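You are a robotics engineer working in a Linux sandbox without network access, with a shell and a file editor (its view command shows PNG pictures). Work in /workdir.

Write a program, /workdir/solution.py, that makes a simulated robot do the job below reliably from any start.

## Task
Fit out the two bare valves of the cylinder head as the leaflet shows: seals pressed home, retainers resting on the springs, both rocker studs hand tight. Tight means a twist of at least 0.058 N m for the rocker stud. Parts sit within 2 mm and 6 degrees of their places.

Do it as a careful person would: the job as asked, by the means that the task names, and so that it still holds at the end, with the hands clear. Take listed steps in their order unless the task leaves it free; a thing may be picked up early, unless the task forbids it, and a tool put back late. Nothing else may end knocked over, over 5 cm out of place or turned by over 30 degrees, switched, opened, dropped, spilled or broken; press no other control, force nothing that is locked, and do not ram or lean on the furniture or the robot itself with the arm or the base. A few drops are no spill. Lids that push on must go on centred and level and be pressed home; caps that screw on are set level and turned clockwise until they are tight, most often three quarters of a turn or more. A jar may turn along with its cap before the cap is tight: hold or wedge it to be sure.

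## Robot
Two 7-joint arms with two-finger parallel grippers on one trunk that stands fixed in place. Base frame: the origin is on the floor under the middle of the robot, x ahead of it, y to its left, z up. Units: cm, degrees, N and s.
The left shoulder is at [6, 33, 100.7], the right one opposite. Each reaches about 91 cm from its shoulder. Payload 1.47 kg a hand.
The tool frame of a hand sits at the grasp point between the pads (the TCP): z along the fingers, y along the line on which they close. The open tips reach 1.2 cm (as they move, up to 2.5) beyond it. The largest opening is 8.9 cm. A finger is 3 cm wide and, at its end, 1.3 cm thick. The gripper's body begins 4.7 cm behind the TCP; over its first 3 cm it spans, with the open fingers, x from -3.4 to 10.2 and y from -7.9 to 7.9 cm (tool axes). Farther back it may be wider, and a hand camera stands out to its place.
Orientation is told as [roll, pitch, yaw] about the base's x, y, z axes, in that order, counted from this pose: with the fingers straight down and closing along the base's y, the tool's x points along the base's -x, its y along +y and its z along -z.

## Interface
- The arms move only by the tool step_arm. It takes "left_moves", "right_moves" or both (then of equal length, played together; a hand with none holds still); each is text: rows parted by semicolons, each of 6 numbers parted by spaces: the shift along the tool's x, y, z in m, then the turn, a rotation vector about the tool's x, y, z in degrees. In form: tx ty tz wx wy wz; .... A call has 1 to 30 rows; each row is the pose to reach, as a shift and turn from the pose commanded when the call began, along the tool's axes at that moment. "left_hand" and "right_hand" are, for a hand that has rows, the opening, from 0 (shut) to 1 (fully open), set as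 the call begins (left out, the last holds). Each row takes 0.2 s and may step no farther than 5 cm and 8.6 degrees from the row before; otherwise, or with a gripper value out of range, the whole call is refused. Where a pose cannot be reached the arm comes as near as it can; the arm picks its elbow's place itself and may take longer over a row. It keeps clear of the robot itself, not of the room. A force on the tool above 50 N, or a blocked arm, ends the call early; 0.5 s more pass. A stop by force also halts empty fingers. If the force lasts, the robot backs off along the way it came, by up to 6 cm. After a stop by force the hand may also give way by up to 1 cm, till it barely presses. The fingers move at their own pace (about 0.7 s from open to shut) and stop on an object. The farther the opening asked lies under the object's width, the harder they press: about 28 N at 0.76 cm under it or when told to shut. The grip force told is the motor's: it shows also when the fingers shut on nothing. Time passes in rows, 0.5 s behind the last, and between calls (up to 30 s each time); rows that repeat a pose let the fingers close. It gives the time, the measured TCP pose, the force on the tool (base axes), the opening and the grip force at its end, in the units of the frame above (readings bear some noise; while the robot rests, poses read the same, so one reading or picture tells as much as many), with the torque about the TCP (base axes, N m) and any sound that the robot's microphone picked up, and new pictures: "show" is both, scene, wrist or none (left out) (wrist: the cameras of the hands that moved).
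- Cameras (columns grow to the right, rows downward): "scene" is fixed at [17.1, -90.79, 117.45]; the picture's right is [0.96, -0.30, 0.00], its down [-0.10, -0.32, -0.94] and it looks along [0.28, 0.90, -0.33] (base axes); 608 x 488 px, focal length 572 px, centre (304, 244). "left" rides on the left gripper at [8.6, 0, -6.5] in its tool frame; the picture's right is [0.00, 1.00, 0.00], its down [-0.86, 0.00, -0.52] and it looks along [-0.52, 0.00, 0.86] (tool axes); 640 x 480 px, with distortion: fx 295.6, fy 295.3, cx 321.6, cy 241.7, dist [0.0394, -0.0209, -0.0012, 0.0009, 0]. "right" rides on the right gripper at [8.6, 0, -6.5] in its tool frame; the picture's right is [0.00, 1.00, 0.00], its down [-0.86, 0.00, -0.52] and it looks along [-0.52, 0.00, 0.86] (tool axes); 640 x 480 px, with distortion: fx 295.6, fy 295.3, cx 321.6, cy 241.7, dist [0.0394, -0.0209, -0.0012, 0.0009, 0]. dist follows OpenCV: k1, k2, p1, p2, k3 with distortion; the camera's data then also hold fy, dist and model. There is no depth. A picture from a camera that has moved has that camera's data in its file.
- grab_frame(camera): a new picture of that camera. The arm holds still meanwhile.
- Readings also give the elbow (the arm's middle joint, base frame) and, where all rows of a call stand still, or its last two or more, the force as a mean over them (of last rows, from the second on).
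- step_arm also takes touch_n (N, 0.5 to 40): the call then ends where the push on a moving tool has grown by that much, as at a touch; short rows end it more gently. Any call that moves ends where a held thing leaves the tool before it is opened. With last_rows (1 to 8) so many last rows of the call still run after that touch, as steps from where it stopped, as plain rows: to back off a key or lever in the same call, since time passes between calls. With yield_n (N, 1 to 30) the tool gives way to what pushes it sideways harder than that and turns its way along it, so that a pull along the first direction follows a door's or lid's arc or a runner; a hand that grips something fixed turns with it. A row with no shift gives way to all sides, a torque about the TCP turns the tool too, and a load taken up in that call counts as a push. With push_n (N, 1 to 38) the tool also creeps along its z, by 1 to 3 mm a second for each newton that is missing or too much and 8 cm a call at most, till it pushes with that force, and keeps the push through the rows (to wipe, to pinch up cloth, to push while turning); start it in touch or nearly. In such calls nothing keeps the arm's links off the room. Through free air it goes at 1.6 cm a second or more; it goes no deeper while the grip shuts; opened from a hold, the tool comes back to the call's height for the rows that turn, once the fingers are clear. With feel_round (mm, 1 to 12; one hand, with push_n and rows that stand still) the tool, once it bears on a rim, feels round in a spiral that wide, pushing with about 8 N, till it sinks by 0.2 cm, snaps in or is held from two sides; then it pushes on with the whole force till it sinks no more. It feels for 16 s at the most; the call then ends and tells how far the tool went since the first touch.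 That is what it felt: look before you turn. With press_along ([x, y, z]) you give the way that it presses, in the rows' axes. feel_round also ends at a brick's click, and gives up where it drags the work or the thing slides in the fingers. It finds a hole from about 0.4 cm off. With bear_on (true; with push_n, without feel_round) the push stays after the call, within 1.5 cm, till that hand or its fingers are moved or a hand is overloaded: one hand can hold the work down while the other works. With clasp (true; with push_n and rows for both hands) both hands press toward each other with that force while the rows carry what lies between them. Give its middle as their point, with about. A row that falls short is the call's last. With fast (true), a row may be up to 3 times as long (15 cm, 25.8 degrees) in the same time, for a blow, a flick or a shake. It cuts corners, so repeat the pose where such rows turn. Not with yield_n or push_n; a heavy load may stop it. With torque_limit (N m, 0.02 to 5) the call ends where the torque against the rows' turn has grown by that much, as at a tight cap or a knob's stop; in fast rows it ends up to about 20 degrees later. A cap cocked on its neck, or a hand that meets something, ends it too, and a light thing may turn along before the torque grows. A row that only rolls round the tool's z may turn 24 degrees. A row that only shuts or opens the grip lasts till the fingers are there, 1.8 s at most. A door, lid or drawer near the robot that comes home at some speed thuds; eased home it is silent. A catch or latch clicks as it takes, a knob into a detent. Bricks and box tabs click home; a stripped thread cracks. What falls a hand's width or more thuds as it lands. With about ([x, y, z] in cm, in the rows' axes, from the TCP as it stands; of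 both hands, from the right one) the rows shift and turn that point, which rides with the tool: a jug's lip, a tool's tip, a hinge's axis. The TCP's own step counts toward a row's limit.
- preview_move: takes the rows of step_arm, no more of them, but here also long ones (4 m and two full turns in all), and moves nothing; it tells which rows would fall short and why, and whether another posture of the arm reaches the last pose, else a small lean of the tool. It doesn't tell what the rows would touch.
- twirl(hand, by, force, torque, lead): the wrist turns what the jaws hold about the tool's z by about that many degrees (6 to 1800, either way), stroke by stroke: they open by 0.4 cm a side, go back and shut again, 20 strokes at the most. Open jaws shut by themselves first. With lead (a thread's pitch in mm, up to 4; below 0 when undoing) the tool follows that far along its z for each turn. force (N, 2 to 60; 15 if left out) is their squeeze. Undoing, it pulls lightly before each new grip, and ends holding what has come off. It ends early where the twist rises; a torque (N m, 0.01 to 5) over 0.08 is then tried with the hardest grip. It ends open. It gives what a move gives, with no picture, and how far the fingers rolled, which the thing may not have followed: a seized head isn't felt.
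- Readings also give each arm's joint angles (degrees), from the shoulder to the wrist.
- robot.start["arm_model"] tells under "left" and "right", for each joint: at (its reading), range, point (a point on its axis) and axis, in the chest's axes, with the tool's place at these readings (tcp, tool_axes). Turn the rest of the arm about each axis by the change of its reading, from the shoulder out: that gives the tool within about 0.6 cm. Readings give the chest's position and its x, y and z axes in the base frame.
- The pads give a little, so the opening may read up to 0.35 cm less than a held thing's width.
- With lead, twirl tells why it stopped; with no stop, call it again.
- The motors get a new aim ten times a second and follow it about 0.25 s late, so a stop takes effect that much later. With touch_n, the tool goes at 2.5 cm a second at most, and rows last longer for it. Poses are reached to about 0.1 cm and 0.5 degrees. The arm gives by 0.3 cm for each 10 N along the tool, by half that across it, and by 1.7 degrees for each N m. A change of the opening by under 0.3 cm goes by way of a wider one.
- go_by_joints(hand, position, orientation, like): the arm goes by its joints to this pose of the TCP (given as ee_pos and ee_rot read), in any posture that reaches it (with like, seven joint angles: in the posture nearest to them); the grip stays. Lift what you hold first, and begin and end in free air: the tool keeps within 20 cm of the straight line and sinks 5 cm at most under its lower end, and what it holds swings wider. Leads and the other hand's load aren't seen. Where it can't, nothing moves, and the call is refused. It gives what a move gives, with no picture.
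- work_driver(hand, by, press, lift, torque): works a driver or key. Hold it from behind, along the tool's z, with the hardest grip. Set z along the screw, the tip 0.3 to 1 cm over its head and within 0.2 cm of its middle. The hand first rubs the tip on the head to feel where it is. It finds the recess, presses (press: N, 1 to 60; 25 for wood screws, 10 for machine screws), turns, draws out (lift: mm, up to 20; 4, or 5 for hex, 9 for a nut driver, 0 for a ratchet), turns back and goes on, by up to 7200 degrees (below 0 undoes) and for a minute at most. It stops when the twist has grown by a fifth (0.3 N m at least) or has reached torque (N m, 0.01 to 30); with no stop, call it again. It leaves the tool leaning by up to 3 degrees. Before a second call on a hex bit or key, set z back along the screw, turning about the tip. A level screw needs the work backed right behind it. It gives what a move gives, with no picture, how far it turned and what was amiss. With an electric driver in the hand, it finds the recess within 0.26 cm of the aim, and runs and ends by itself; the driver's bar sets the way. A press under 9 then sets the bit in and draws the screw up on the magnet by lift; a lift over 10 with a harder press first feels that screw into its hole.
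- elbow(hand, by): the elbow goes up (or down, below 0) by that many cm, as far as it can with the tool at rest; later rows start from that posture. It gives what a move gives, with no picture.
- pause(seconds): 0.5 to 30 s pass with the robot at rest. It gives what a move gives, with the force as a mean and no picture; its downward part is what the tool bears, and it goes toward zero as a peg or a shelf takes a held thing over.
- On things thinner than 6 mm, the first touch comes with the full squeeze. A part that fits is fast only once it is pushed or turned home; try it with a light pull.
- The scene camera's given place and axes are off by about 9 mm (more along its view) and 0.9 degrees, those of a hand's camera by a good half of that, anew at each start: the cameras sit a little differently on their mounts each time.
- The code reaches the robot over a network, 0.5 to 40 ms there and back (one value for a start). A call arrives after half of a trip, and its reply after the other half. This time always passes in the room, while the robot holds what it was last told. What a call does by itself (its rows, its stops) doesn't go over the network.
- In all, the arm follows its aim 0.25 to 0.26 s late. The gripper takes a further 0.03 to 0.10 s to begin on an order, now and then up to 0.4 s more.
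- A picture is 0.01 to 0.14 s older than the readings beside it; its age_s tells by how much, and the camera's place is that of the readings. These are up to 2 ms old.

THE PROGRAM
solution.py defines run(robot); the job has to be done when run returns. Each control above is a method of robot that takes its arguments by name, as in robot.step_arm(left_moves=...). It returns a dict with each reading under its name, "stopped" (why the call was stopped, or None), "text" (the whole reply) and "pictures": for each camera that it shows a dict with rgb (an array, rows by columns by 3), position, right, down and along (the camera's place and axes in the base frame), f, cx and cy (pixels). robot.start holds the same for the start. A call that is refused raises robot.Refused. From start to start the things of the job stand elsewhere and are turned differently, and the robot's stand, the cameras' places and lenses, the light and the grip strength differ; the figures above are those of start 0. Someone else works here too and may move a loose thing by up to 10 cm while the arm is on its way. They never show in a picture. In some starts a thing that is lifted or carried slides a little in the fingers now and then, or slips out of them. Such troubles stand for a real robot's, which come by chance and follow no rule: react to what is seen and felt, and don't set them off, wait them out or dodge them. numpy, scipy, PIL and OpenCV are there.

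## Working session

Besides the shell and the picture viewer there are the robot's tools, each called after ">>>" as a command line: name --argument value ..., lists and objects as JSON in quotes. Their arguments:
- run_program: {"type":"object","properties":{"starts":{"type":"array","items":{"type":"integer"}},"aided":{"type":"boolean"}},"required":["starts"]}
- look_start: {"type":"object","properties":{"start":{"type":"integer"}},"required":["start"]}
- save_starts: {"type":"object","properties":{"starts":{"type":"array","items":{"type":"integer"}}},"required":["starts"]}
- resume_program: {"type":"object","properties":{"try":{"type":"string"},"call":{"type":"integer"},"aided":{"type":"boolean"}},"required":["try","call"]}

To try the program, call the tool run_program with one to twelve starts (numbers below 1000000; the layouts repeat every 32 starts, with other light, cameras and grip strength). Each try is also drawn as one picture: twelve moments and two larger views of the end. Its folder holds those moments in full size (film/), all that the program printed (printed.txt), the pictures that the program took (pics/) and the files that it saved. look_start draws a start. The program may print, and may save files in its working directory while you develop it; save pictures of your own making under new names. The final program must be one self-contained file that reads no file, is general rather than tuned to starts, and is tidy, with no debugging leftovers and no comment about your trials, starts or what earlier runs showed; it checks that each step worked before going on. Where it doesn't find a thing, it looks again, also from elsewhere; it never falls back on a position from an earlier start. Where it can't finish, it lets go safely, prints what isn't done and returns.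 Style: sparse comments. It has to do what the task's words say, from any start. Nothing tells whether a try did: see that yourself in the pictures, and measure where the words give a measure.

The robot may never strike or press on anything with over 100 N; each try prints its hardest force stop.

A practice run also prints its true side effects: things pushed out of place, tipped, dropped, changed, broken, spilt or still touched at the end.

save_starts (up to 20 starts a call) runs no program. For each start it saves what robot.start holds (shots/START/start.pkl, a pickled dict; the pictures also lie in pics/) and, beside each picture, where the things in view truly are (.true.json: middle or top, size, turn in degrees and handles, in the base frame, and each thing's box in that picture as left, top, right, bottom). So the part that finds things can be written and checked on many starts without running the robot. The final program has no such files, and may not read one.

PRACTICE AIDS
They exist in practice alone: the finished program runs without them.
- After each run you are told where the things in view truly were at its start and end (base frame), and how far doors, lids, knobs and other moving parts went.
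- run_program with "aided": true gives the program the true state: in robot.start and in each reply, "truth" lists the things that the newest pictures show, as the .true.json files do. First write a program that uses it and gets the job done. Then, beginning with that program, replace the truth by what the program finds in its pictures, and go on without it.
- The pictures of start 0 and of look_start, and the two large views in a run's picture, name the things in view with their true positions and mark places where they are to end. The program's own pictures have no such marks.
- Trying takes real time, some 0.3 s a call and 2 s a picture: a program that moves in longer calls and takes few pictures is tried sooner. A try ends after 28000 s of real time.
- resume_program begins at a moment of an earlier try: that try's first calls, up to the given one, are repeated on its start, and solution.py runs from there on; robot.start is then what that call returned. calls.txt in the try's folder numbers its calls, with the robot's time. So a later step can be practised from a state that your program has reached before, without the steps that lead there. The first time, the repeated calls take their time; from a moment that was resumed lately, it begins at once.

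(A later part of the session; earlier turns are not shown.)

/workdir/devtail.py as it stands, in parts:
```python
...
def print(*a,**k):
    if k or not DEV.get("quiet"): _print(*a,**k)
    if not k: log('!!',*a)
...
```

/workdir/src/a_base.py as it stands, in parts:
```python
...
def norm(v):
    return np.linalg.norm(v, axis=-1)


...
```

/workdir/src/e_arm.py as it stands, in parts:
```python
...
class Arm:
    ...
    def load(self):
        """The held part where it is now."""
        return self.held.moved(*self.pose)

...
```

View /workdir/runs/039_start396/film.png

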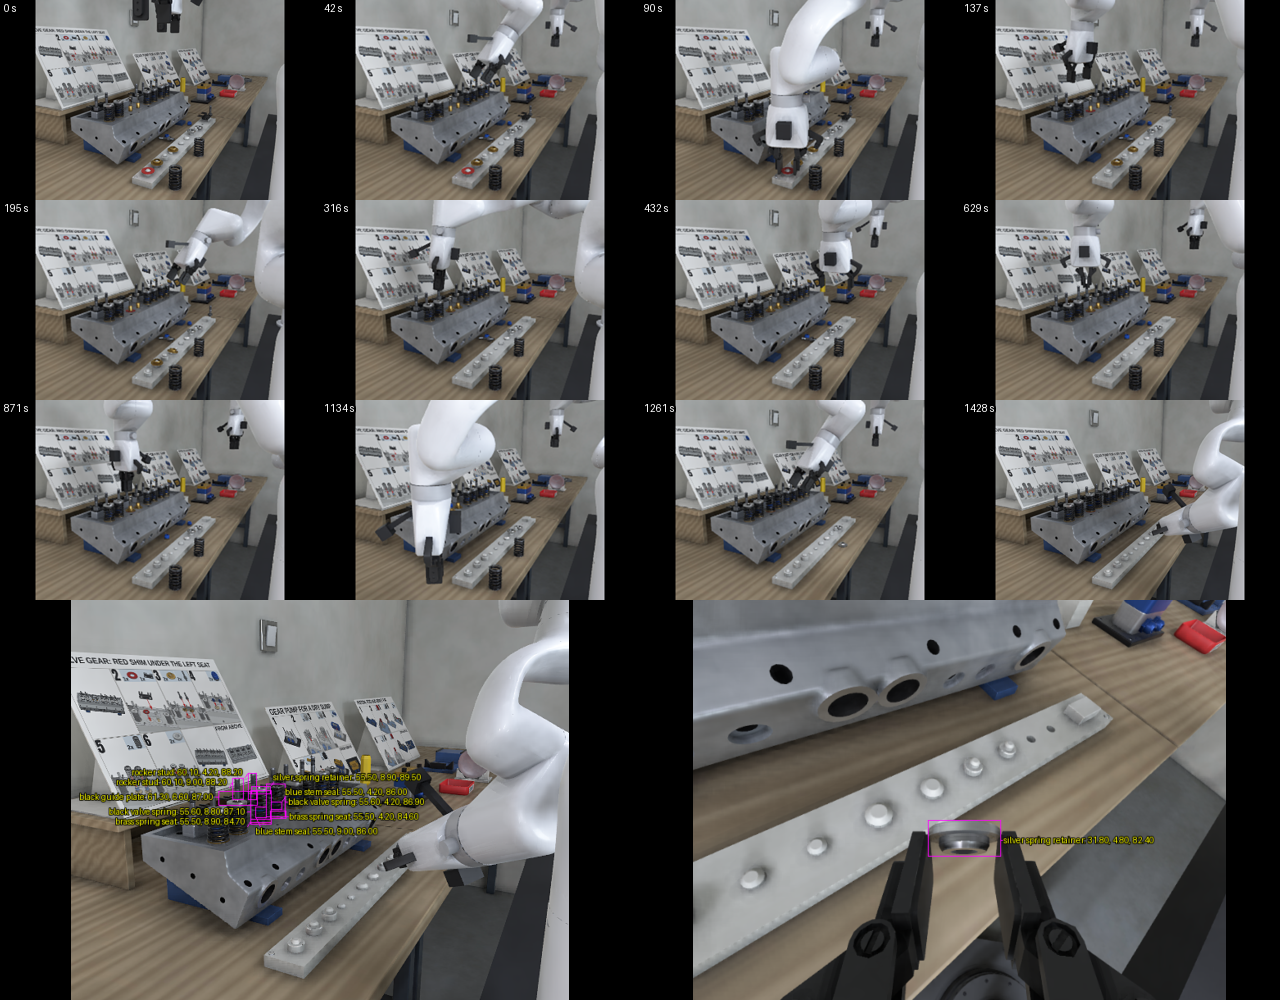

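```bash
cd /workdir && awk '{printf "%s:%s:%s ", $1,$2,$4}' runs/039_start396/calls.txt | tail -c 2600; echo; ls runs/039_start396/pics | tail -40 | tr '\n' ' '; cat src/f_plan.py
```

```text
:step_arm 466:1150.3:step_arm 467:1151.2:step_arm 468:1152.3:step_arm 469:1154.0:preview_move 470:1158.6:step_arm 471:1161.3:step_arm 472:1162.8:step_arm 473:1163.5:step_arm 474:1165.0:step_arm 475:1166.3:step_arm 476:1168.9:step_arm 477:1169.8:step_arm 478:1171.1:step_arm 479:1174.0:step_arm 480:1175.1:step_arm 481:1176.0:step_arm 482:1176.9:step_arm 483:1178.0:step_arm 484:1184.0:step_arm 485:1184.8:elbow 486:1185.0:preview_move 487:1189.9:step_arm 488:1194.7:step_arm 489:1197.4:step_arm 490:1199.7:step_arm 491:1200.8:step_arm 492:1201.9:step_arm 493:1203.6:elbow 494:1207.1:step_arm 495:1208.0:step_arm 496:1209.5:step_arm 497:1210.2:step_arm 498:1213.4:step_arm 499:1214.4:step_arm 500:1215.3:step_arm 501:1216.4:step_arm 502:1217.9:preview_move 503:1219.8:step_arm 504:1222.5:step_arm 505:1223.9:step_arm 506:1224.6:step_arm 507:1226.0:step_arm 508:1227.9:step_arm 509:1228.6:step_arm 510:1232.0:step_arm 511:1233.5:step_arm 512:1235.3:step_arm 513:1237.5:step_arm 514:1241.4:step_arm 515:1243.6:step_arm 516:1245.6:step_arm 517:1248.6:step_arm 518:1249.4:elbow 519:1253.4:step_arm 520:1255.2:step_arm 521:1257.4:step_arm 522:1261.3:step_arm 523:1262.2:elbow 524:1264.1:step_arm 525:1265.4:elbow 526:1267.2:step_arm 527:1285.7:preview_move 528:1290.5:step_arm 529:1292.0:step_arm 530:1294.8:step_arm 531:1296.1:step_arm 532:1296.8:step_arm 533:1298.2:step_arm 534:1299.5:step_arm 535:1301.6:step_arm 536:1302.5:step_arm 537:1303.8:step_arm 538:1305.3:step_arm 539:1306.1:step_arm 540:1306.8:step_arm 541:1308.0:step_arm 542:1309.0:step_arm 543:1309.9:step_arm 544:1311.0:step_arm 545:1344.3:step_arm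 546:1345.1:elbow 547:1345.4:preview_move 548:1345.4:preview_move 549:1375.4:preview_move 550:1380.3:step_arm 551:1385.2:step_arm 552:1387.9:step_arm 553:1389.7:step_arm 554:1390.7:step_arm 555:1391.6:step_arm 556:1392.7:step_arm 557:1397.5:step_arm 558:1399.0:step_arm 559:1399.8:step_arm 560:1400.7:step_arm 561:1401.4:step_arm 562:1402.3:step_arm 563:1403.0:step_arm 564:1403.9:step_arm 565:1404.6:step_arm 566:1405.5:step_arm 567:1406.2:step_arm 568:1407.1:step_arm 569:1407.8:step_arm 570:1408.7:step_arm 571:1409.5:step_arm 572:1410.3:step_arm 573:1411.1:step_arm 574:1412.0:step_arm 575:1412.7:step_arm 576:1413.5:step_arm 577:1414.2:step_arm 578:1415.1:step_arm 579:1415.8:step_arm 580:1416.7:step_arm 581:1417.4:step_arm 582:1418.3:step_arm 583:1419.0:step_arm 584:1419.9:step_arm 585:1420.7:step_arm 586:1421.5:step_arm 587:1422.2:step_arm 588:1423.1:step_arm 589:1423.8:step_arm 590:1424.8:step_arm 591:1425.5:step_arm 592:1426.4:step_arm 593:1427.1:step_arm 594:1428.0:step_arm 
545_right.json 545_right.png 551_right.json 551_right.png 553_right.json 553_right.png 561_right.json 561_right.png 562_right.json 562_right.png 563_right.json 563_right.png 564_right.json 564_right.png 565_right.json 565_right.png 566_right.json 566_right.png 569_left.json 569_left.png 570_left.json 570_left.png 571_left.json 571_left.png 572_left.json 572_left.png 575_left.json 575_left.png 577_left.json 577_left.png 580_left.json 580_left.png 587_left.json 587_left.png 588_left.json 588_left.png 595_left.json 595_left.png 603_right.json 603_right.png # ---------------------------------------------------------------- planning

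def box(*spans):
    """Points on the edges and the near face of a box on the hand; the last span counts back from the TCP."""
    grid = np.stack(np.meshgrid(*[np.linspace(a, b, 2 + int((b - a) / 1.6)) for a, b in spans]), -1).reshape(-1, 3)
    ends = (grid == grid.min(0)) | (grid == grid.max(0))
    return grid[(ends.sum(1) > 1) | (grid[:, 2] == spans[2][0])] * [1, 1, -1]


# A finger's edges, from its tip up to its heel: half its width, how far out from the pad, how far from the tip.
FINGER = ([(1.5, out, 0) for out in (0, 0.5, 1.05)] + [(1.5, out, h) for out in (0, 1.3) for h in (0.4, 1, 1.6, 2.3, 3)]
          + [(1.78, out, h) for out in (0.2, 1.8) for h in (3.6, 4.6, 5.8)] + [(1.78, 1, 3.6)]
          + [(0.9, 2.4, 4.1), (0.9, 3, 4.1), (0.9, 3.6, 4.1), (0.9, 3.9, 4.5), (0.9, 3.9, 5.5), (0.9, 3.7, 6.6)])
# The gripper's body, its plug, the camera with its stalk, and the wrist.
BODY = np.concatenate([box((-2.6, 3), (-5.2, 5.2), (4.7, 15)), box((-5.5, -3.4), (-1.7, 1.7), (8, 12)),
                       box((8.4, 10.2), (-1.3, 1.3), (6.1, 9.8)), box((3, 11.1), (-1.3, 1.3), (7.7, 10)),
                       *[ring(radius, -back, 12)[0] for radius, back in ((4.5, 16), (6, 22), (5.5, 27))]])
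SPINS = np.array([about(Z, yaw) for yaw in range(0, 360, 10)])
TILTS = (0, 6, 12, 18, 25, 32, 38, 45, 52, 58, 75, 90, 105, 114, 122, 135, 142, 148, 165, 180)
RISE = 6.0


def finger_points(gap, spacing=0.5):
    """Points on both fingers, in the tool's frame."""
    return finger_outline(spacing) + np.outer(np.sign(finger_outline(spacing)[:, 1]), Y) * gap / 2 + tip_reach(gap) * Z


@cache
def finger_outline(spacing):
    return np.array([(x, side * (out + 1e-6), -height) for half, out, height in FINGER for side in (-1, 1)
                     for x in np.linspace(-half, half, 1 + round(2 * half / spacing / (1 + (height > 2) / 2)))])


def hand_room(position, axes, gap, parts, whole=True):
    """How much room each point of the hand, or of its fingertips, has beyond what it needs. Poses may be stacked."""
    points = finger_points(gap)
    needs = 0.03 + 0.05 * (tip_reach(gap) - points[:, 2])
    if whole:
        points, needs = np.r_[points, BODY], np.r_[needs, np.full(len(BODY), 0.45)]
    else:
        points, needs = points[needs < 0.09], needs[needs < 0.09]
    return clearance(position[..., None, :] + points @ np.swapaxes(axes, -1, -2), parts) - needs


def tightness(room):
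    return np.inf if room.min() < 0 else 0.7 * np.exp(-room.min() / 0.35) + 0.02 * np.exp(-room / 0.5).sum() ** 0.7


def along(way):
    """Offsets along a way, and on upward from its end."""
    legs = [np.linspace(a, b, 1 + int(norm(b - a) / 1.1), endpoint=False) for a, b in zip(way, way[1:])]
    return np.concatenate(legs + [way[-1] + np.outer([0, 2, 4.5, 8, 12], Z)])


class Grip:
    """The hand's pose in the frame of the part that it holds."""

    def __init__(self, position, axes, width, cost):
        self.position, self.axes, self.width, self.cost = position, axes, width, cost
        self.tilt = angle(axes[:, 2], -Z)

    def pose(self, part, spin):
        axes = part.axes @ spin
        return part.position + axes @ self.position, axes @ self.axes


def proper_grip(shape, hold, tilt, depth, shift, yaw=0):
    """A grip on one of the shape's holds, with the fingertips so deep past it and shifted so far along their edge."""
    height, width, low, high = hold
    axes = hand_axes(yaw, tilt)
    tip = shape.anchor + Z * height + axes @ [shift, 0, depth]
    position, cost = tip - axes[:, 2] * tip_reach(width), np.inf
    x, y, z = ((shape.rims[0] - tip) @ axes).T
    fits = (shape.distance(position + finger_points(width + 0.25, 0.25) @ axes.T).min() > 0.1
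            and not ((np.abs(x) < 1.5) & (np.abs(y) > width / 2 + 0.1) & (z < 0)).any())
    for aside in (0, -0.3, 0.3) if fits else ():
        band = (shape.anchor + Z * np.linspace(low, high, 40)[:, None] + aside * X - tip) @ axes
        depths = -band[(np.abs(band[:, 0]) < 1.4) & (band[:, 2] < 0), 2]
        share = min(len(depths) / 40 * (high - low) / min(high - low, 1.4), 1)
        if share > 0.25:
            cost = min(cost, 4 * (1 - share) + 3 * (1 - min(depths.max() / 0.5, 1)) + 10 * abs(aside)
                       + 0.4 * abs(shift) + 0.3 * shape.holds.index(hold) / min(high - low, 1) + min(abs(tilt), 45) / 60)
    return Grip(position, axes, width, cost)


@cache
def proper_grips(shape):
    low, high = (60, 130) if shape.height < 1 else (60, 100) if shape is PLATE else (150, 190)
    tilts = [tilt for tilt in sorted({*TILTS, *np.negative(TILTS)}) if not low < abs(tilt) < high]
    depths = (-0.3, -0.13, 0.03, 0.16, 0.3, 0.5) if shape.height < 2 else (0.03, 0.3, 0.55, 0.9)
    shifts = (0, -0.5, 0.5, -1, 1) + (-1.35, 1.35) * (shape.height < 2 and shape.round)
    ways = list(product(shape.holds, tilts, depths, shifts, (0,) if shape.round else (0, 180)))
    for hold, tilt, shift in product(shape.holds, tilts, shifts) if shape.height < 1 else ():
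        sine, cosine = np.sin(np.radians(tilt)), np.cos(np.radians(tilt))
        height = hold[0] if cosine > 0 else shape.height - hold[0]
        to_ground = (height - 0.05 + shift * sine * np.sign(cosine) - 1.5 * abs(sine)) / abs(cosine)
        ways.append((hold, tilt, min(to_ground, 0.6), shift))
    return [proper_grip(shape, *way) for way in ways]


def rough_grips(part, others):
    """Grips on whatever of the part comes between the pads, with the fingertips as deep as they go."""
    body, depths = part.place(np.r_[part.shape.rims[0], part.shape.faces]) - part.middle, np.arange(-2, 1.2, 0.07)
    for yaw, tilt, shift in product(range(0, 360, 12), (-30, -15, 0, 15, 28, 40), np.arange(-2.1, 2.2, 0.7)):
        axes = hand_axes(yaw, tilt)
        points = body @ axes - shift * X
        points = points[np.abs(points[:, 0]) < 1.6]
        if len(points) < 9 or (width := np.ptp(points[:, 1])) > 7.4:
            continue
        centre = points[:, 1].min() + width / 2
        positions = part.middle + ([shift, centre, -tip_reach(width)] + np.outer(depths, Z)) @ axes.T
        free = np.all([hand_room(positions, axes, width + spare, others, False).min(1) > 0 for spare in (0, 0.7)], 0)
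        k = max(np.r_[free, False].argmin() - 1, 0)
        inside = np.minimum(1.5 - np.abs(points[:, 0]), depths[k] - points[:, 2])
        sides = [(side * (points[:, 1] - centre) > width / 2 - 0.12) & (inside > 0.1) for side in (-1, 1)]
        if all(side.any() for side in sides):
            skew = norm((points[sides[0], None] - points[sides[1]])[..., ::2]).min() / width
            cost = 9 + 10 * skew + 0.5 * abs(shift) - 5 * min(0.6, *[inside[side].max() for side in sides])
            yield Grip(part.local(positions[k]), part.axes.T @ axes, width, cost if skew < 0.35 else np.inf)


# A way is a list of offsets from the hand's pose at the part: one for the open hand, one for it with the part.
FINAL, KNOWN, UNKNOWN = range(3)
Access = namedtuple("Access", "cost spin gap empty laden")
# The kind of a target: the part's place, a rest whose pose is known, or one where it falls into a pose of its own.
Target = namedtuple("Target", "part drop cost kind")
Carry = namedtuple("Carry", "cost arm part grip pick target place")


class Planner:
    """Finds the grip and the arm with which a part can be taken and put somewhere else."""

    def __init__(self, arms, others, active):
        self.arms, self.others, self.active, self.known = arms, others, active, {}

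    def access(self, part, grip, arm, drop=None):
        """The best way for the arm to pick the part up or, given the drop that is allowed, to put it down."""
        key = part, grip, drop
            spins = SPINS if part.shape.round else SPINS[:1]
            positions, axes = grip.pose(part, spins)
            positions = positions + Z * (drop or 0)
            costs = (angle(axes[..., 2], -Z) / 45) ** 2
            costs[costs > (3.2 if (drop or 0) > 1 else 2.1)] = np.inf
            for gap, whole in ((grip.width, False), (grip.width + 0.7, False), (grip.width + 0.7, True)):
                if (free := costs < np.inf).any():
                    room = hand_room(positions[free], axes[free], gap, self.others, whole)
                    costs[free] += np.where(room.min(1) < 0, np.inf, 0)
            self.known[key] = spins, positions, axes, costs, {}
        spins, positions, axes, costs, ways = self.known[key]
        costs = costs + arm.effort(positions, axes)
        best = None
        for k in np.argsort(costs):
            if costs[k] >= (best.cost - 0.3 if best else np.inf):
                break
            if k not in ways:
                ways[k] = self.ways(part, grip, positions[k], axes[k], drop is None)
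            if ways[k]:
                cost, gap, empty, laden = ways[k]
                cost += costs[k] + arm.effort(positions[k] + [empty[-1], laden[-1]] + 0.5 * Z, axes[k]).max()
                if cost < (best.cost if best else np.inf):
                    best = Access(cost, spins[k], gap, empty, laden)
        return best

    def ways(self, part, grip, position, axes, picking):
        """The opening and the ways in and out that leave the hand and the part room, with their cost."""
        ways = [np.array([0 * Z, RISE * Z])]
        back = -axes[:, 2]
        if picking and back[2] < 0.97:
            for side, lift, slant in product((0, -5, 5), (0.3, 2.2), (back, unit(back - 0.6 * Z))):
                ways.append(np.cumsum([0 * Z, 0.2 * Z, side * Y, (lift - 0.2) * Z, (RISE - lift) * slant], 0))
        best = (np.inf,)
        for (k, way), spare in product(enumerate(ways[:5]), (1.3, 0.7)):
            cost = 0.3 * (k > 0) + (spare < 1) * (0.6 if picking else 0.2)
            if cost < best[0] - 0.3:
                cost += tightness(hand_room(position + along(way), axes, grip.width + spare, self.others))
                best = min(best, (cost, grip.width + spare, way), key=lambda option: option[0])
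        body = part.place(part.shape.faces)
        for way in [best[2]] + ways if best[0] < np.inf else ():
            room = clearance(body + along(way)[:, None], self.others).min(1)
            if not picking or (room.min() > min(room[0], 0.2) - 0.05 and room[-6:].min() > min(room[0] + 0.1, 0.2) - 0.05
                               and hand_room(position + along(way), axes, grip.width, self.others).min() > 0):
                return *best, way
        return None

    def carry(self, part, targets, grips=None):
        """The best carry to any of the targets; a weak grip counts for more on the way to a final place."""
        best, bound = None, 99
        for grip in sorted(grips or proper_grips(part.shape), key=lambda grip: grip.cost):
            if grip.cost > bound:
                break
            for arm in self.arms:
                pick = self.access(part, grip, arm)
                for target in targets if pick else ():
                    if place := self.access(target.part, grip, arm, target.drop):
                        cost = (grip.cost + 2 * (target.kind == FINAL) * max(grip.cost - 2.5, 0) + pick.cost + place.cost
                                + target.cost + 0.3 * (arm is not self.active))
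                        if cost < (best.cost if best else np.inf):
                            best = Carry(cost, arm, part, grip, pick, target, place)
                            bound = min(bound, cost - 1.2, grip.cost + 1.5 + target.cost)
        return best

    def roomiest(self, spots):
        """The spot that lies farthest from the parts; of those with room enough, the first."""
        room = [min([norm(spot - part.middle[:2]) for part in self.others] + [9]) for spot in spots]
        return np.array(spots[np.argmax(room)], float)

    def front_spots(self):
        """Two free places on the table before the rack."""
        spots = [(-24, y) for y in sorted(range(-24, 25, 2), key=lambda y: abs(y - 5))]
        first = self.roomiest(spots)
        return first, self.roomiest([spot for spot in spots if abs(spot[1] - first[1]) >= 10])

    def side_spots(self):
        """A free place at each end of the rack, well clear of the table's edge."""
        return [self.roomiest([(x, y) for x in (-16, -12, -20)]) for y in (38, -37)]

    def rests(self, shape):
        """Poses in which a part may be put down for a new grip."""
        headings = [0] if shape.round else [0, 90, 270]
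        ways = [(0, headings, 0.1, 0)]
        if shape.height > 1.3:
            ways.append((90, range(0, 360, 45), 0.7, 1))
        elif shape is not SHIM:
            ways.append((180, headings, 0.1, 0) if shape.round else (202, headings, 0.5, 0))
        spots = [*product(self.side_spots(), [0]), *product(self.front_spots(), [2])]
        return [Target(resting(shape, *spot, lean, heading), drop, cost + risk, KNOWN)
                for lean, headings, drop, cost in ways for spot, risk in spots for heading in headings]

    def tips(self, shape):
        """Poses just over the table from which a flat part falls onto its right side."""
        ways = ((64, 2.6), (68, 1.9), (72, 1.3), (76, 1.3)) if shape.round else ((-52, 1.3), (-60, 1.3))
        return [Target(resting(shape, *spot, lean, heading), drop, (abs(lean) - 60) / 2.5 + 1.2 * drop, UNKNOWN)
                for spot in (*self.front_spots(), self.side_spots()[0]) for heading in range(0, 360, 45) for lean, drop in ways]

    def route(self, part, targets):
        """The first carry on the way to one of the targets: straight there, or by way of the table.

        A flat part that lies upside down is tipped over first, and a lying stud is stood up.
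        """
        def cheapest(carries):
            return min(filter(None, carries), key=lambda carry: carry.cost, default=None)

        shape, starts = part.shape, [part]
        if overturned := shape in (PLATE, SEAT, RETAINER) and part.lean > 110:
            targets = self.tips(shape)
        elif shape is STUD and part.lean > 45 and targets:
            targets = [rest for rest in self.rests(shape) if rest.part.lean < 45]
        if shape in (SHIM, SPRING):
            starts = [p for p in (part, Part.around(shape, part.middle, part.axes @ about(X, 180))) if p.lean < 125]
        best = cheapest(self.carry(start, targets) for start in starts)
        if best and best.cost < 8 + 9 * overturned:
            return best
        found = []
        for rest in self.rests(shape):
            first = cheapest(self.carry(start, [rest]) for start in starts)
            if first and (second := self.carry(rest.part, targets) if targets else first):
                found.append(first._replace(cost=first.cost + second.cost))
                if abs(rest.part.lean - 90) > 45 or len(found) > 3:
                    break
        return cheapest(found + [best])

    def rescue(self, part):
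        """A carry to the open table, as it lies, for a part that no proper grip reaches."""
        height = TABLE + part.middle[2] - part.place(part.shape.faces)[:, 2].min()
        targets = [Target(Part.around(part.shape, np.r_[spot, height], about(Z, yaw) @ part.axes), 0.9, 0, UNKNOWN)
                   for spot in self.front_spots() for yaw in (0, -90, 90)]
        return self.carry(part, targets, rough_grips(part, self.others))
```

```bash
cd /workdir && cat build.py; cat sub.py; ls; cat x10.py | head -60
```

```text
import glob,sys
def source(upto='z',dev=True):
    s=''.join(open(f).read() for f in sorted(glob.glob('/workdir/src/*.py')) if f.split('/')[-1][0]<=upto).rstrip()+'\n'
    if not dev: s=''.join(l for l in s.splitlines(True) if '#DEV' not in l)
    return s
def load(upto='z'):
    open('/workdir/main.py','w').write(source(upto)+'\ndef log(*a): print(*a)\ndef record(*a): pass\n')
    import main
    return main
if __name__=='__main__':
    if sys.argv[1:2]==['final']: open('/workdir/solution.py','w').write(source(dev=False))
    else:
        extra=''.join(open(f).read() for f in sys.argv[1:])
        open('/workdir/solution.py','w').write("import os\nos.environ['OMP_NUM_THREADS']=os.environ['OPENBLAS_NUM_THREADS']='1'\n"+source()+open('/workdir/devtail.py').read()+extra)
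def sub(f,a,b,n=1):
    f='/workdir/src/'+{'a':'a_base','b':'b_view','c':'c_shape','d':'d_see','e':'e_arm','f':'f_plan','g':'g_job'}[f]+'.py'
    s=open(f).read();assert s.count(a)>=1,(f,a);open(f,'w').write(s.replace(a,b) if n==0 else s.replace(a,b,n))
def between(f,a,b,new):
    f='/workdir/src/'+{'a':'a_base','b':'b_view','c':'c_shape','d':'d_see','e':'e_arm','f':'f_plan','g':'g_job'}[f]+'.py'
    s=open(f).read();i=s.index(a);j=s.index(b,i) if b else len(s);open(f,'w').write(s[:i]+new+s[j:])
__pycache__
an1.py
bak
build.py
cache.py
cams3.pkl
cases
data.py
dev.py
devtail.py
dim.py
dv.sh
e2.py
ed.py
fa.py
fk.py
g2.py
geo.py
gs.py
hx.py
hx2.py
j7.py
j8.py
lay.py
lg.py
main.py
mk30.py
mk31.py
mk32.py
mont.py
o0.pkl
o1.pkl
o1.txt
o2.txt
ov.py
p1.py
p2.py
pdim.py
pics
rect.py
runs
sfm.py
shots
show.py
showv.py
sl.py
sm.sh
solution.py
src
start0
sub.py
t1.py
t10.py
t11.py
t12.py
t13.py
t14.py
t15.py
t16.py
t2.py
t20.py
t21.py
t22.py
t23.py
t24.py
t25.py
t26.py
t27.py
t28.py
t3.py
t30.py
t31.py
t32.py
t33.py
t34.py
t35.py
t36.py
t37.py
t38.py
t39.py
t4.py
t40.py
t41.py
t42.py
t43.py
t44.py
t45.py
t46.py
t47.py
t48.py
t49.py
t5.py
t50.py
t51.py
t52.py
t53.py
t6.py
t7.py
t8.py
t9.py
ty.py
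ty2.py
v
wrap.py
x1.py
x10.py
x2.py
x3.py
x4.py
x5.py
x6.py
x7.py
x8.py
x9.py

# practice only: lay a part far out on the bench, forget it, and see whether it is found again
def main(robot):
    job=Job(robot)
    try:
        job.locate();job.survey();job.feel_height()
        key=tuple(int(round(v)) for v in job.calibration.state[:2]+[-0.5,0])
        shape,x,y,lean,goals={(50,-14):(SEAL,-18,70,90,[6,7]),(60,-4):(SPRING,-12,60,90,[8,9]),(65,-4):(SEAT,6,34,0,[2,3]),
            (55,6):(STUD,-15,58,90,[1,4,5]),(55,-9):(SPRING,8,-33,90,[8,9]),(70,-4):(SEAL,-10,78,0,[6,7])}[key]
        STEPS[:]=[("fit",GOALS[k]) for k in goals]
        targets=[Target(resting(shape,x,y,lean,h),0.7 if lean else 0.1,0,KNOWN) for h in range(0,360,45)]
        for part in [p for p in job.loose if p.shape is shape]:
            c=Planner(job.arms,job.others(part),job.active).carry(part,targets)
            if c and job.in_reach(part,c): break
        log('HIDE',describe(c))
        job.pick(part,c);job.put_down(c.arm,c.target,c.place);job.unsure=True
        job.work();job.clear();job.park()
    except Trouble as t: print(t)
    print('todo',len(job.todo))
DEV['main']=main
```

```bash
cd /workdir && cat devtail.py | head -120; cat > diag.py <<'EOF'
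import numpy as np
from scipy.spatial.transform import Rotation
DOWN=np.diag([-1.,1,-1])
def run(robot):
    s=robot.start
    print(s.get('text','')[:900])
    for side in ('left','right'):
        print(side,s[side+'_ee_pos'],s[side+'_ee_rot'],s[side+'_joint angles'],s[side+'_elbow'],s[side+'_finger_gap'])
        print(s['arm_model'][side]['range'] if 'arm_model' in s else '')
        A=Rotation.from_euler('xyz',s[side+'_ee_rot'],degrees=True).as_matrix()@DOWN
        for name,d in dict(up=(0,0,6),fwd=(6,0,0),back=(-6,0,0),left=(0,6,0),right=(0,-6,0),down=(0,0,-6)).items():
            r=' '.join('%.4f'%v for v in (*(np.array(d)@A/100),0,0,0))
            print('  ',name,robot.preview_move(**{side+'_moves':r})['text'][:330])
EOF
cp diag.py solution.py
```

```text
import pickle,time,traceback
cv2.setNumThreads(1)
class Logged:
    def __init__(s,robot):
        s._r=robot;s.start=robot.start;s.Refused=robot.Refused;s.n=0;s.last=robot.start;s.f=open('log.pkl','wb');s.truth={}
    def __getattr__(s,name):
        f=getattr(s._r,name)
        def call(**kw):
            s.n+=1
            o=f(**kw)
            if 't' in o: s.last=o
            pickle.dump((s.n,name,kw,{k:v for k,v in o.items() if k!='pictures'}),s.f);s.f.flush()
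            return o
        return call
DEV={}
def log(*a):
    r=DEV['robot']
    if DEV.get('prev')==(r.n,str(a)): return
    DEV['prev']=r.n,str(a)
    with open('dev.txt','a') as f: print('%3d %4.0f'%(r.n,r.last['t']),*a,file=f)
_print=print
def print(*a,**k):
    if k or not DEV.get("quiet"): _print(*a,**k)
    if not k: log('!!',*a)
def flat(p): return p.shape.name,p.position,p.axes
def truth_near(p,goal=None):
    T=DEV['robot'].last.get('truth') or [];cal=DEV['job'].calibration
    c=p.middle if p.shape.round else p.place(np.array([1.1,0,.6]))
    T=[t for t in T if t['name'].endswith(p.shape.name)]
    if not T: return None
    t=min(T,key=lambda t:norm(cal.to_head(np.array(t['centre']))[0]-c))
    o=DEV.get('origin',cal.state[:3])
    if goal: return 'T %s l%d'%(np.round(np.array(t['centre'])-o-(c-p.position)-goal.position,2),t['tilt'])
    return np.array(t['centre'])-o,t['tilt'],t['yaw'],c
def record(tag,view,prior,others,seen):
    t=truth_near(seen)
    log(tag,seen.shape.name,'h%d s%.2f'%(view.holes,seen.score),'d',np.round(seen.middle-prior.middle,2),'at',np.round(seen.position,2),'l%.1f'%seen.lean,*(['ERR',np.round(t[3]-t[0],2),'l%d'%t[1]] if t else []))
    with open('fits.pkl','ab') as f: pickle.dump((DEV['robot'].n,tag,view.__dict__,flat(prior),[flat(o) for o in others],flat(seen),t),f)
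def describe(c):
    g=c.grip;tip=g.position+g.axes[:,2]*tip_reach(g.width)
    a=g.pose(c.part,c.pick.spin);b=g.pose(c.target.part,c.place.spin)
    return '== %s %s %s b%d e%.1f/%.1f c%.1f(%.1f,%.1f,%.1f) t%d gap%.1f way%d %s'%(c.part.shape.name,np.round(c.part.middle,1),c.arm.side,g.tilt,tip[2],tip[0],c.cost,g.cost,c.pick.cost,c.place.cost,angle(a[1][:,2],-Z),c.pick.gap-g.width,len(c.pick.empty),'' if c.target.kind==FINAL else 'REST %s'%np.round(c.target.part.middle))
def record_survey(views,job):
    with open('surveys.pkl','ab') as f: pickle.dump((DEV['robot'].n,[v.__dict__ for v in views],[flat(p) for p in job.loose],[flat(p) for p in job.fitted.values()],job.calibration.__dict__),f)
def checkpoint(job):
    with open('states.pkl','ab') as f: pickle.dump((DEV['robot'].n,job.calibration.__dict__,[flat(p) for p in job.loose],{GOALS.index(g):flat(p) for g,p in job.fitted.items()},[STEPS.index(s) for s in job.done],job.active and job.active.side,len(job.surveys),DEV['robot'].start['arm_model'],DEV.get('origin')),f)
def restore(robot,run,n):
    import glob
    S={s.name:s for s in(SHIM,PLATE,SEAT,STUD,SEAL,SPRING,RETAINER)}
    with open(glob.glob('/workdir/runs/'+run+'/states.pkl')[0],'rb') as f:
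        while (st:=pickle.load(f))[0]!=n: pass
    robot.start['arm_model']=st[7];job=Job(robot);job.calibration.__dict__.update(st[1])
    if st[8] is not None: DEV['origin']=st[8]
    job.loose=[Part(S[a],b,c) for a,b,c in st[2]];job.fitted={GOALS[k]:Part(S[a],b,c) for k,(a,b,c) in st[3].items()};job.done={STEPS[k] for k in st[4]};job.surveys=st[6]
    for a in job.arms:
        a.note(a.reply)
        if a.side==st[5]: job.active=a
    return job
_run=run;_init=Job.__init__
def init(self,robot): _init(self,robot);DEV['job']=self
Job.__init__=init
def run(robot):
    DEV['robot']=r=Logged(robot);t0=time.time()
    for t in robot.start.get('truth') or []:
        if 'shim' in t['name'] and robot.start['t']==0: DEV['origin']=np.array([t['centre'][0]+17,t['centre'][1]-26,84.2])
    try: (DEV.get('main') or _run)(r)
    except Exception: print(traceback.format_exc())
    log('end real %.0f cpu %.0f'%(time.time()-t0,time.process_time()))
```

>>> resume_program --try "039_start403" --call 21

```text
start 403: the program ran to its end; ended at 73 s after 12 calls; force stops 0; side effects: none; picture: runs/040_start403/film.png
truly, at the start (base frame, cm): brass spring seat middle [53.5, 12.2, 76.0], turned 90.0 degrees; black valve spring middle [59.5, 18.3, 75.5], turned -99.0 degrees; silver spring retainer middle [53.5, -13.9, 75.8], turned 90.0 degrees; brass spring seat middle [53.5, 7.6, 76.0], turned 90.0 degrees; black valve spring middle [45.5, -23.5, 75.5], turned -61.0 degrees; silver spring retainer middle [53.5, -23.7, 75.1], turned 88.0 degrees; red spring shim middle [53.5, 17.0, 75.7], turned 90.0 degrees; black guide plate middle [54.4, -32.8, 76.4], turned -90.0 degrees; blue stem seal middle [44.9, -0.4, 73.7], turned 5.0 degrees; rocker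 stud middle [46.1, -4.0, 73.8], turned 88.0 degrees; blue stem seal middle [49.3, -15.4, 73.7], turned 147.0 degrees; rocker stud middle [57.9, 0.2, 75.9], turned 107.0 degrees
truly, at the end (base frame, cm): brass spring seat middle [53.5, 12.2, 76.0], turned 90.0 degrees; black valve spring middle [59.5, 18.3, 75.5], turned -99.0 degrees; silver spring retainer middle [53.5, -13.9, 75.8], turned 90.0 degrees; brass spring seat middle [53.5, 7.6, 76.0], turned 90.0 degrees; black valve spring middle [45.5, -23.5, 75.5], turned -61.0 degrees; silver spring retainer middle [53.5, -23.7, 75.1], turned 88.0 degrees; red spring shim middle [53.5, 17.0, 75.7], turned 90.0 degrees; black guide plate middle [54.4, -32.8, 76.4], turned -90.0 degrees; blue stem seal middle [44.9, -0.4, 73.7], turned 5.0 degrees; rocker stud middle [46.1, -4.0, 73.8], turned 88.0 degrees; blue stem seal middle [49.3, -15.4, 73.7], turned 147.0 degrees; rocker stud middle [57.9, 0.2, 75.9], turned 107.0 degrees; black cover nut middle [65.8, -77.3, 82.7], turned -90.0 degrees; gold pump cover middle [67.5, -72.9, 81.4], turned -90.0 degrees; blue gear housing middle [67.5, -72.9, 79.2], turned -90.0 degrees; black cover nut middle [69.3, -77.3, 82.7], turned -90.0 degrees
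truly, parts that move: white mailer front wall turns from 90 (shut) to 0 (open) degrees: 0 at the start, 0 to 0 on the way, 0 at the end; white mailer left front ear turns from 90 (shut) to 0 (open) degrees: -0 at the start, -0 to -0 on the way, -0 at the end; white mailer right front ear turns from 90 (shut) to 0 (open) degrees: -0 at the start, -0 to -0 on the way, -0 at the end; white mailer right inner wall turns from 90 (shut) to 0 (open) degrees: -0 at the start, -0 to -0 on the way, -0 at the end; white mailer right wall top turns from 90 (shut) to 0 (open) degrees: -0 at the start, -0 to -0 on the way, -0 at the end
t: 72.8
left_ee_pos: [46.87, -25.82, 83.19]
left_ee_rot: [-1.1, 0.9, -141.2]
left_force: [-0.4, 0.5, -0.6]
left_torque: [0.01, 0.0, 0.0]
left_finger_gap: 0.0
left_finger_force: 22.3
left_joint angles: [58.0, 74.1, -13.0, 21.9, 11.8, 85.6, 92.1]
left_elbow: [22.79, 8.65, 103.65]
left hand out of reach, approached as far as the arm can: row 10 (row 10: the arm is stretched; short by 1.0 cm and 1.0 degrees)
right_ee_pos: [38.03, -66.99, 104.85]
right_ee_rot: [-0.2, 0.4, 39.6]
right_force: [0.3, 0.2, 0.8]
right_torque: [0.0, -0.03, 0.02]
right_finger_gap: 8.88
right_finger_force: 0.1
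right_joint angles: [17.6, -5.6, -61.3, 106.4, -5.5, 76.3, 98.0]
right_elbow: [6.94, -37.52, 130.17]
left joints allow a turn about the tool's z of: [270.0, -80.0]
chest position: [0.14, -0.03, 100.66]
chest axes: [[1.0, 0.0, 0.0], [0.0, 1.0, 0.0], [0.0, 0.0, 1.0]]
left [46.87, -25.82, 83.19] [-1.1, 0.9, -141.2] [58.0, 74.1, -13.0, 21.9, 11.8, 85.6, 92.1] [22.79, 8.65, 103.65] 0.0
[[-175.0, 175.0], [-116.0, 118.0], [-175.0, 175.0], [-3.0, 181.0], [-175.0, 175.0], [-95.0, 178.0], [-175.0, 175.0]]
   up left hand would fall short: row 1 (row 1: the arm is stretched; short by 4.0 cm and 0.0 degrees; no clear posture reaches the last pose from here; it does with the tool turned by [-12.0, -9.0, 0.0] degrees about the base axes)
   fwd left hand would fall short: row 1 (row 1: the arm is stretched; short by 5.8 cm and 0.0 degrees; no clear posture reaches the last pose from here; it does with the tool turned by [-3.0, -30.0, -1.0] degrees about the base axes)
   back every row is in reach
   left every row is in reach
   right left hand would fall short: row 1 (row 1: the arm is stretched; short by 5.9 cm and 0.0 degrees; no clear posture reaches the last pose from here; it does with the tool turned by [-23.0, -19.0, 0.0] degrees about the base axes)
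   down every row is in reach
right [38.03, -66.99, 104.85] [-0.2, 0.4, 39.6] [17.6, -5.6, -61.3, 106.4, -5.5, 76.3, 98.0] [6.94, -37.52, 130.17] 8.88
[[-175.0, 175.0], [-116.0, 118.0], [-175.0, 175.0], [-3.0, 181.0], [-175.0, 175.0], [-95.0, 178.0], [-175.0, 175.0]]
   up every row is in reach
   fwd every row is in reach
   back every row is in reach
   left every row is in reach
   right every row is in reach
   down every row is in reach
```

>>> resume_program --try "039_start396" --call 558

```text
start 396: the program ran to its end; ended at 1384 s after 12 calls; force stops 8, the hardest at 62 N; side effects: none; picture: runs/041_start396/film.png
truly, at the start (base frame, cm): brass spring seat middle [38.5, 22.2, 76.0], turned 90.0 degrees; black valve spring middle [31.3, 26.5, 75.5], turned 57.0 degrees; silver spring retainer middle [38.5, -3.9, 75.8], turned 90.0 degrees; brass spring seat middle [38.5, 11.8, 75.5], turned 112.0 degrees; black valve spring middle [31.9, 7.2, 75.5], turned 49.0 degrees; silver spring retainer middle [37.9, -10.4, 75.1], turned 88.0 degrees; red spring shim middle [38.5, 27.0, 75.7], turned 90.0 degrees; black guide plate middle [39.3, -22.2, 76.4], turned -90.0 degrees; blue stem seal middle [46.1, 0.2, 73.7], turned 123.0 degrees; rocker stud middle [45.4, 2.0, 73.8], turned 89.0 degrees; blue stem seal middle [44.1, -17.2, 73.7], turned -87.0 degrees; rocker stud middle [39.3, -30.4, 75.9], turned 138.0 degrees; valve gear leaflet middle [82.6, 0.3, 98.3], turned -90.0 degrees
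truly, at the end (base frame, cm): brass spring seat middle [38.6, 22.2, 76.0], turned 90.0 degrees; black valve spring middle [31.3, 26.5, 75.5], turned 57.0 degrees; silver spring retainer middle [38.5, -3.9, 75.8], turned 90.0 degrees; brass spring seat middle [38.5, 11.8, 75.5], turned 113.0 degrees; black valve spring middle [31.9, 7.2, 75.5], turned 49.0 degrees; silver spring retainer middle [37.9, -10.4, 75.1], turned 88.0 degrees; red spring shim middle [55.5, 9.0, 84.3], turned 124.0 degrees; blue stem seal middle [45.5, -2.2, 73.9], turned 164.0 degrees; rocker stud middle [45.8, 0.6, 73.8], turned 70.0 degrees; blue stem seal middle [44.1, -17.2, 73.7], turned -87.0 degrees; rocker stud middle [39.3, -30.4, 75.9], turned 138.0 degrees; yellow nut driver middle [59.5, -47.0, 80.4], turned -90.0 degrees
truly, parts that move: white mailer right front ear turns from 90 (shut) to 0 (open) degrees: -0 at the start, -0 to -0 on the way, -0 at the end; white mailer right outer wall turns from 90 (shut) to 0 (open) degrees: -0 at the start, -0 to -0 on the way, -0 at the end; white mailer right wall top turns from 90 (shut) to 0 (open) degrees: -0 at the start, -0 to -0 on the way, -0 at the end; white mailer front wall turns from 90 (shut) to 0 (open) degrees: 0 at the start, 0 to 0 on the way, 0 at the end; white mailer right inner wall turns from 90 (shut) to 0 (open) degrees: -0 at the start, -0 to -0 on the way, -0 at the end; white mailer right back ear turns from 90 (shut) to 0 (open) degrees: 0 at the start, 0 to 0 on the way, 0 at the end
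t: 1383.9
left_ee_pos: [34.86, -18.94, 106.35]
left_ee_rot: [-9.2, 10.5, -64.1]
left_force: [-0.4, -0.1, 0.6]
left_torque: [-0.02, 0.0, 0.01]
left_finger_gap: 4.34
left_finger_force: 0.2
left_joint angles: [68.7, 63.0, -104.3, 20.9, 100.1, 132.8, 166.1]
left_elbow: [20.21, 10.85, 115.05]
right_ee_pos: [23.09, -25.04, 97.4]
right_ee_rot: [3.8, 22.0, 150.9]
right_force: [-0.5, 0.1, -0.1]
right_torque: [0.02, -0.02, 0.05]
right_finger_gap: 0.0
right_finger_force: 0.0
right_joint angles: [44.0, -69.6, 6.7, 165.3, -16.1, 82.8, 78.3]
right_elbow: [-12.86, -50.52, 115.63]
right joints allow a turn about the tool's z of: [120.0, -320.0]
chest position: [-0.01, -0.01, 100.73]
chest axes: [[1.0, 0.0, 0.0], [0.0, 1.0, -0.0001], [0.0, 0.0001, 1.0]]
stops so far: 8, the hardest at 62 N
left [34.86, -18.94, 106.35] [-9.2, 10.5, -64.1] [68.7, 63.0, -104.3, 20.9, 100.1, 132.8, 166.1] [20.21, 10.85, 115.05] 4.34
[[-175.0, 175.0], [-116.0, 118.0], [-175.0, 175.0], [-3.0, 181.0], [-175.0, 175.0], [-95.0, 178.0], [-175.0, 175.0]]
   up left hand would fall short: row 1 (row 1: the arm is stretched; short by 5.7 cm and 0.0 degrees; no clear posture reaches the last pose from here; it does with the tool turned by [-10.0, -28.0, -1.0] degrees about the base axes)
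   fwd left hand would fall short: row 1 (row 1: the arm is stretched; short by 5.7 cm and 0.0 degrees; no clear posture reaches the last pose from here; it does with the tool turned by [-10.0, -28.0, -1.0] degrees about the base axes)
   back every row is in reach
   left every row is in reach
   right left hand would fall short: row 1 (row 1: the arm is stretched; short by 5.9 cm and 0.0 degrees; no clear posture reaches the last pose from here; it does with the tool turned by [-10.0, -28.0, -1.0] degrees about the base axes)
   down every row is in reach
right [23.09, -25.04, 97.4] [3.8, 22.0, 150.9] [44.0, -69.6, 6.7, 165.3, -16.1, 82.8, 78.3] [-12.86, -50.52, 115.63] 0.0
[[-175.0, 175.0], [-116.0, 118.0], [-175.0, 175.0], [-3.0, 181.0], [-175.0, 175.0], [-95.0, 178.0], [-175.0, 175.0]]
   up every row is in reach
   fwd every row is in reach
   back every row is in reach
   left every row is in reach
   right every row is in reach
   down every row is in reach
```

```bash
cd /workdir && cat > t60.py <<'EOF'
import json,glob,numpy as np
np.set_printoptions(precision=1,suppress=True)
for f in sorted(glob.glob('runs/039_start396/pics/*.json'))[-24:]:
    d=json.load(open(f))
    if 'position' not in d: print(f,list(d)); continue
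    r,dn,al=[np.array(d[k]) for k in('right','down','along')]
    y=r; x=-0.86*dn-0.52*al; z=-0.52*dn+0.86*al
    tcp=np.array(d['position'])-8.6*x+6.5*z
    print(f[-14:],tcp,'z',np.round(z,2),'tilt %.0f'%np.degrees(np.arccos(-z[2]/np.linalg.norm(z))),'x',np.round(x,2),'wrist',tcp-24.7*z)
EOF
python3 t60.py; cat runs/039_start396/pics/603_right.json; ls runs/039_start396/film
```

```text
/519_left.json [31.7  7.2 84.7] z [-0. -0. -1.] tilt 0 x [-0.3 -0.9  0. ] wrist [ 31.9   7.2 109.5]
/526_left.json [55.4  9.  96.2] z [ 0. -0. -1.] tilt 1 x [ 0.8 -0.6  0. ] wrist [ 55.2   9.2 121. ]
/532_left.json [55.6  8.9 95.2] z [ 0. -0. -1.] tilt 1 x [ 0.8 -0.7  0. ] wrist [ 55.1   9.2 120.1]
537_right.json [31.7 26.4 85.3] z [-0.1  0.  -1. ] tilt 6 x [-0.9  0.5  0.1] wrist [ 34.   25.3 110. ]
545_right.json [55.2  4.1 96.7] z [ 0.1  0.1 -1. ] tilt 6 x [0.6 0.8 0.1] wrist [ 53.6   2.1 121.4]
551_right.json [55.3  4.  95.5] z [ 0.1  0.1 -1. ] tilt 6 x [0.7 0.8 0.1] wrist [ 53.5   1.9 120.2]
553_right.json [38.7 -3.9 84.2] z [ 0. -0. -1.] tilt 0 x [0.5 0.9 0. ] wrist [ 38.6  -3.9 109. ]
561_right.json [33.6  4.5 89.7] z [-0.   0.2 -1. ] tilt 12 x [-0.   1.   0.2] wrist [ 33.7  -0.5 114. ]
562_right.json [ 33.6 -16.5  89.7] z [-0.   0.2 -1. ] tilt 12 x [-0.   1.   0.2] wrist [ 33.6 -21.8 113.9]
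563_right.json [45.7 -6.6 93.8] z [ 0.4  0.4 -0.8] tilt 35 x [0.5 0.6 0.6] wrist [ 36.6 -17.6 114.1]
564_right.json [45.3  2.  93.7] z [ 0.4 -0.4 -0.8] tilt 35 x [ 0.5 -0.6  0.6] wrist [ 36.   12.9 114. ]
565_right.json [30.3 -0.4 89.8] z [-0.  -0.2 -1. ] tilt 12 x [ 0.  -1.   0.2] wrist [ 30.4   4.8 114. ]
566_right.json [ 30.3 -21.3  89.5] z [-0.  -0.2 -1. ] tilt 12 x [ 0.  -1.   0.2] wrist [ 30.4 -16.1 113.8]
/569_left.json [33.1  5.9 89.9] z [ 0.  -0.2 -1. ] tilt 12 x [-0.  -1.   0.2] wrist [ 33.   11.1 114.1]
/570_left.json [33.3 26.4 89.8] z [-0.  -0.2 -1. ] tilt 12 x [-0.  -1.   0.2] wrist [ 33.3  31.7 114.1]
/571_left.json [45.  16.3 93.7] z [ 0.4 -0.4 -0.8] tilt 35 x [ 0.5 -0.6  0.6] wrist [ 35.8  27.1 114.1]
/572_left.json [45.3  7.4 93.8] z [ 0.4  0.5 -0.8] tilt 35 x [0.5 0.6 0.6] wrist [ 36.2  -3.6 114.1]
/575_left.json [30.9 10.2 89.7] z [ 0.   0.2 -1. ] tilt 12 x [0.  1.  0.2] wrist [ 30.9   5.  114. ]
/577_left.json [30.5 31.2 89.6] z [-0.   0.2 -1. ] tilt 12 x [0.  1.  0.2] wrist [ 30.5  26.1 113.9]
/580_left.json [ 37.7 -10.4  83.6] z [ 0. -0. -1.] tilt 0 x [-0.2 -1.  -0. ] wrist [ 37.5 -10.4 108.5]
/587_left.json [55.3  9.  93.6] z [ 0.  0. -1.] tilt 1 x [ 0.2 -1.  -0. ] wrist [ 55.1   8.8 118.4]
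/588_left.json [55.4  9.  93.7] z [ 0.  -0.1 -1. ] tilt 3 x [ 0.2 -1.   0.1] wrist [ 55.2  10.2 118.5]
/595_left.json [55.3  9.1 97. ] z [ 0.  -0.1 -1. ] tilt 3 x [ 0.2 -1.   0.1] wrist [ 55.1  10.3 121.8]
603_right.json [32.6  0.  81.9] z [ 0.6 -0.2 -0.8] tilt 38 x [-0.7  0.3 -0.6] wrist [ 18.3   5.3 101.5]
{"position": [22.48, 3.75, 81.74], "right": [0.3448, 0.9387, -0.0038], "down": [0.3359, -0.1196, 0.9343], "along": [0.8765, -0.3234, -0.3565], "f": 295.6, "cx": 321.6, "cy": 241.7, "fy": 295.3, "dist": [0.0394, -0.0209, -0.0012, 0.0009, 0], "model": "radial", "age_s": 0.02}00_0s.png
01_42s.png
02_90s.png
03_137s.png
04_195s.png
05_316s.png
06_432s.png
07_629s.png
08_871s.png
09_1134s.png
10_1261s.png
11_1428s.png
```

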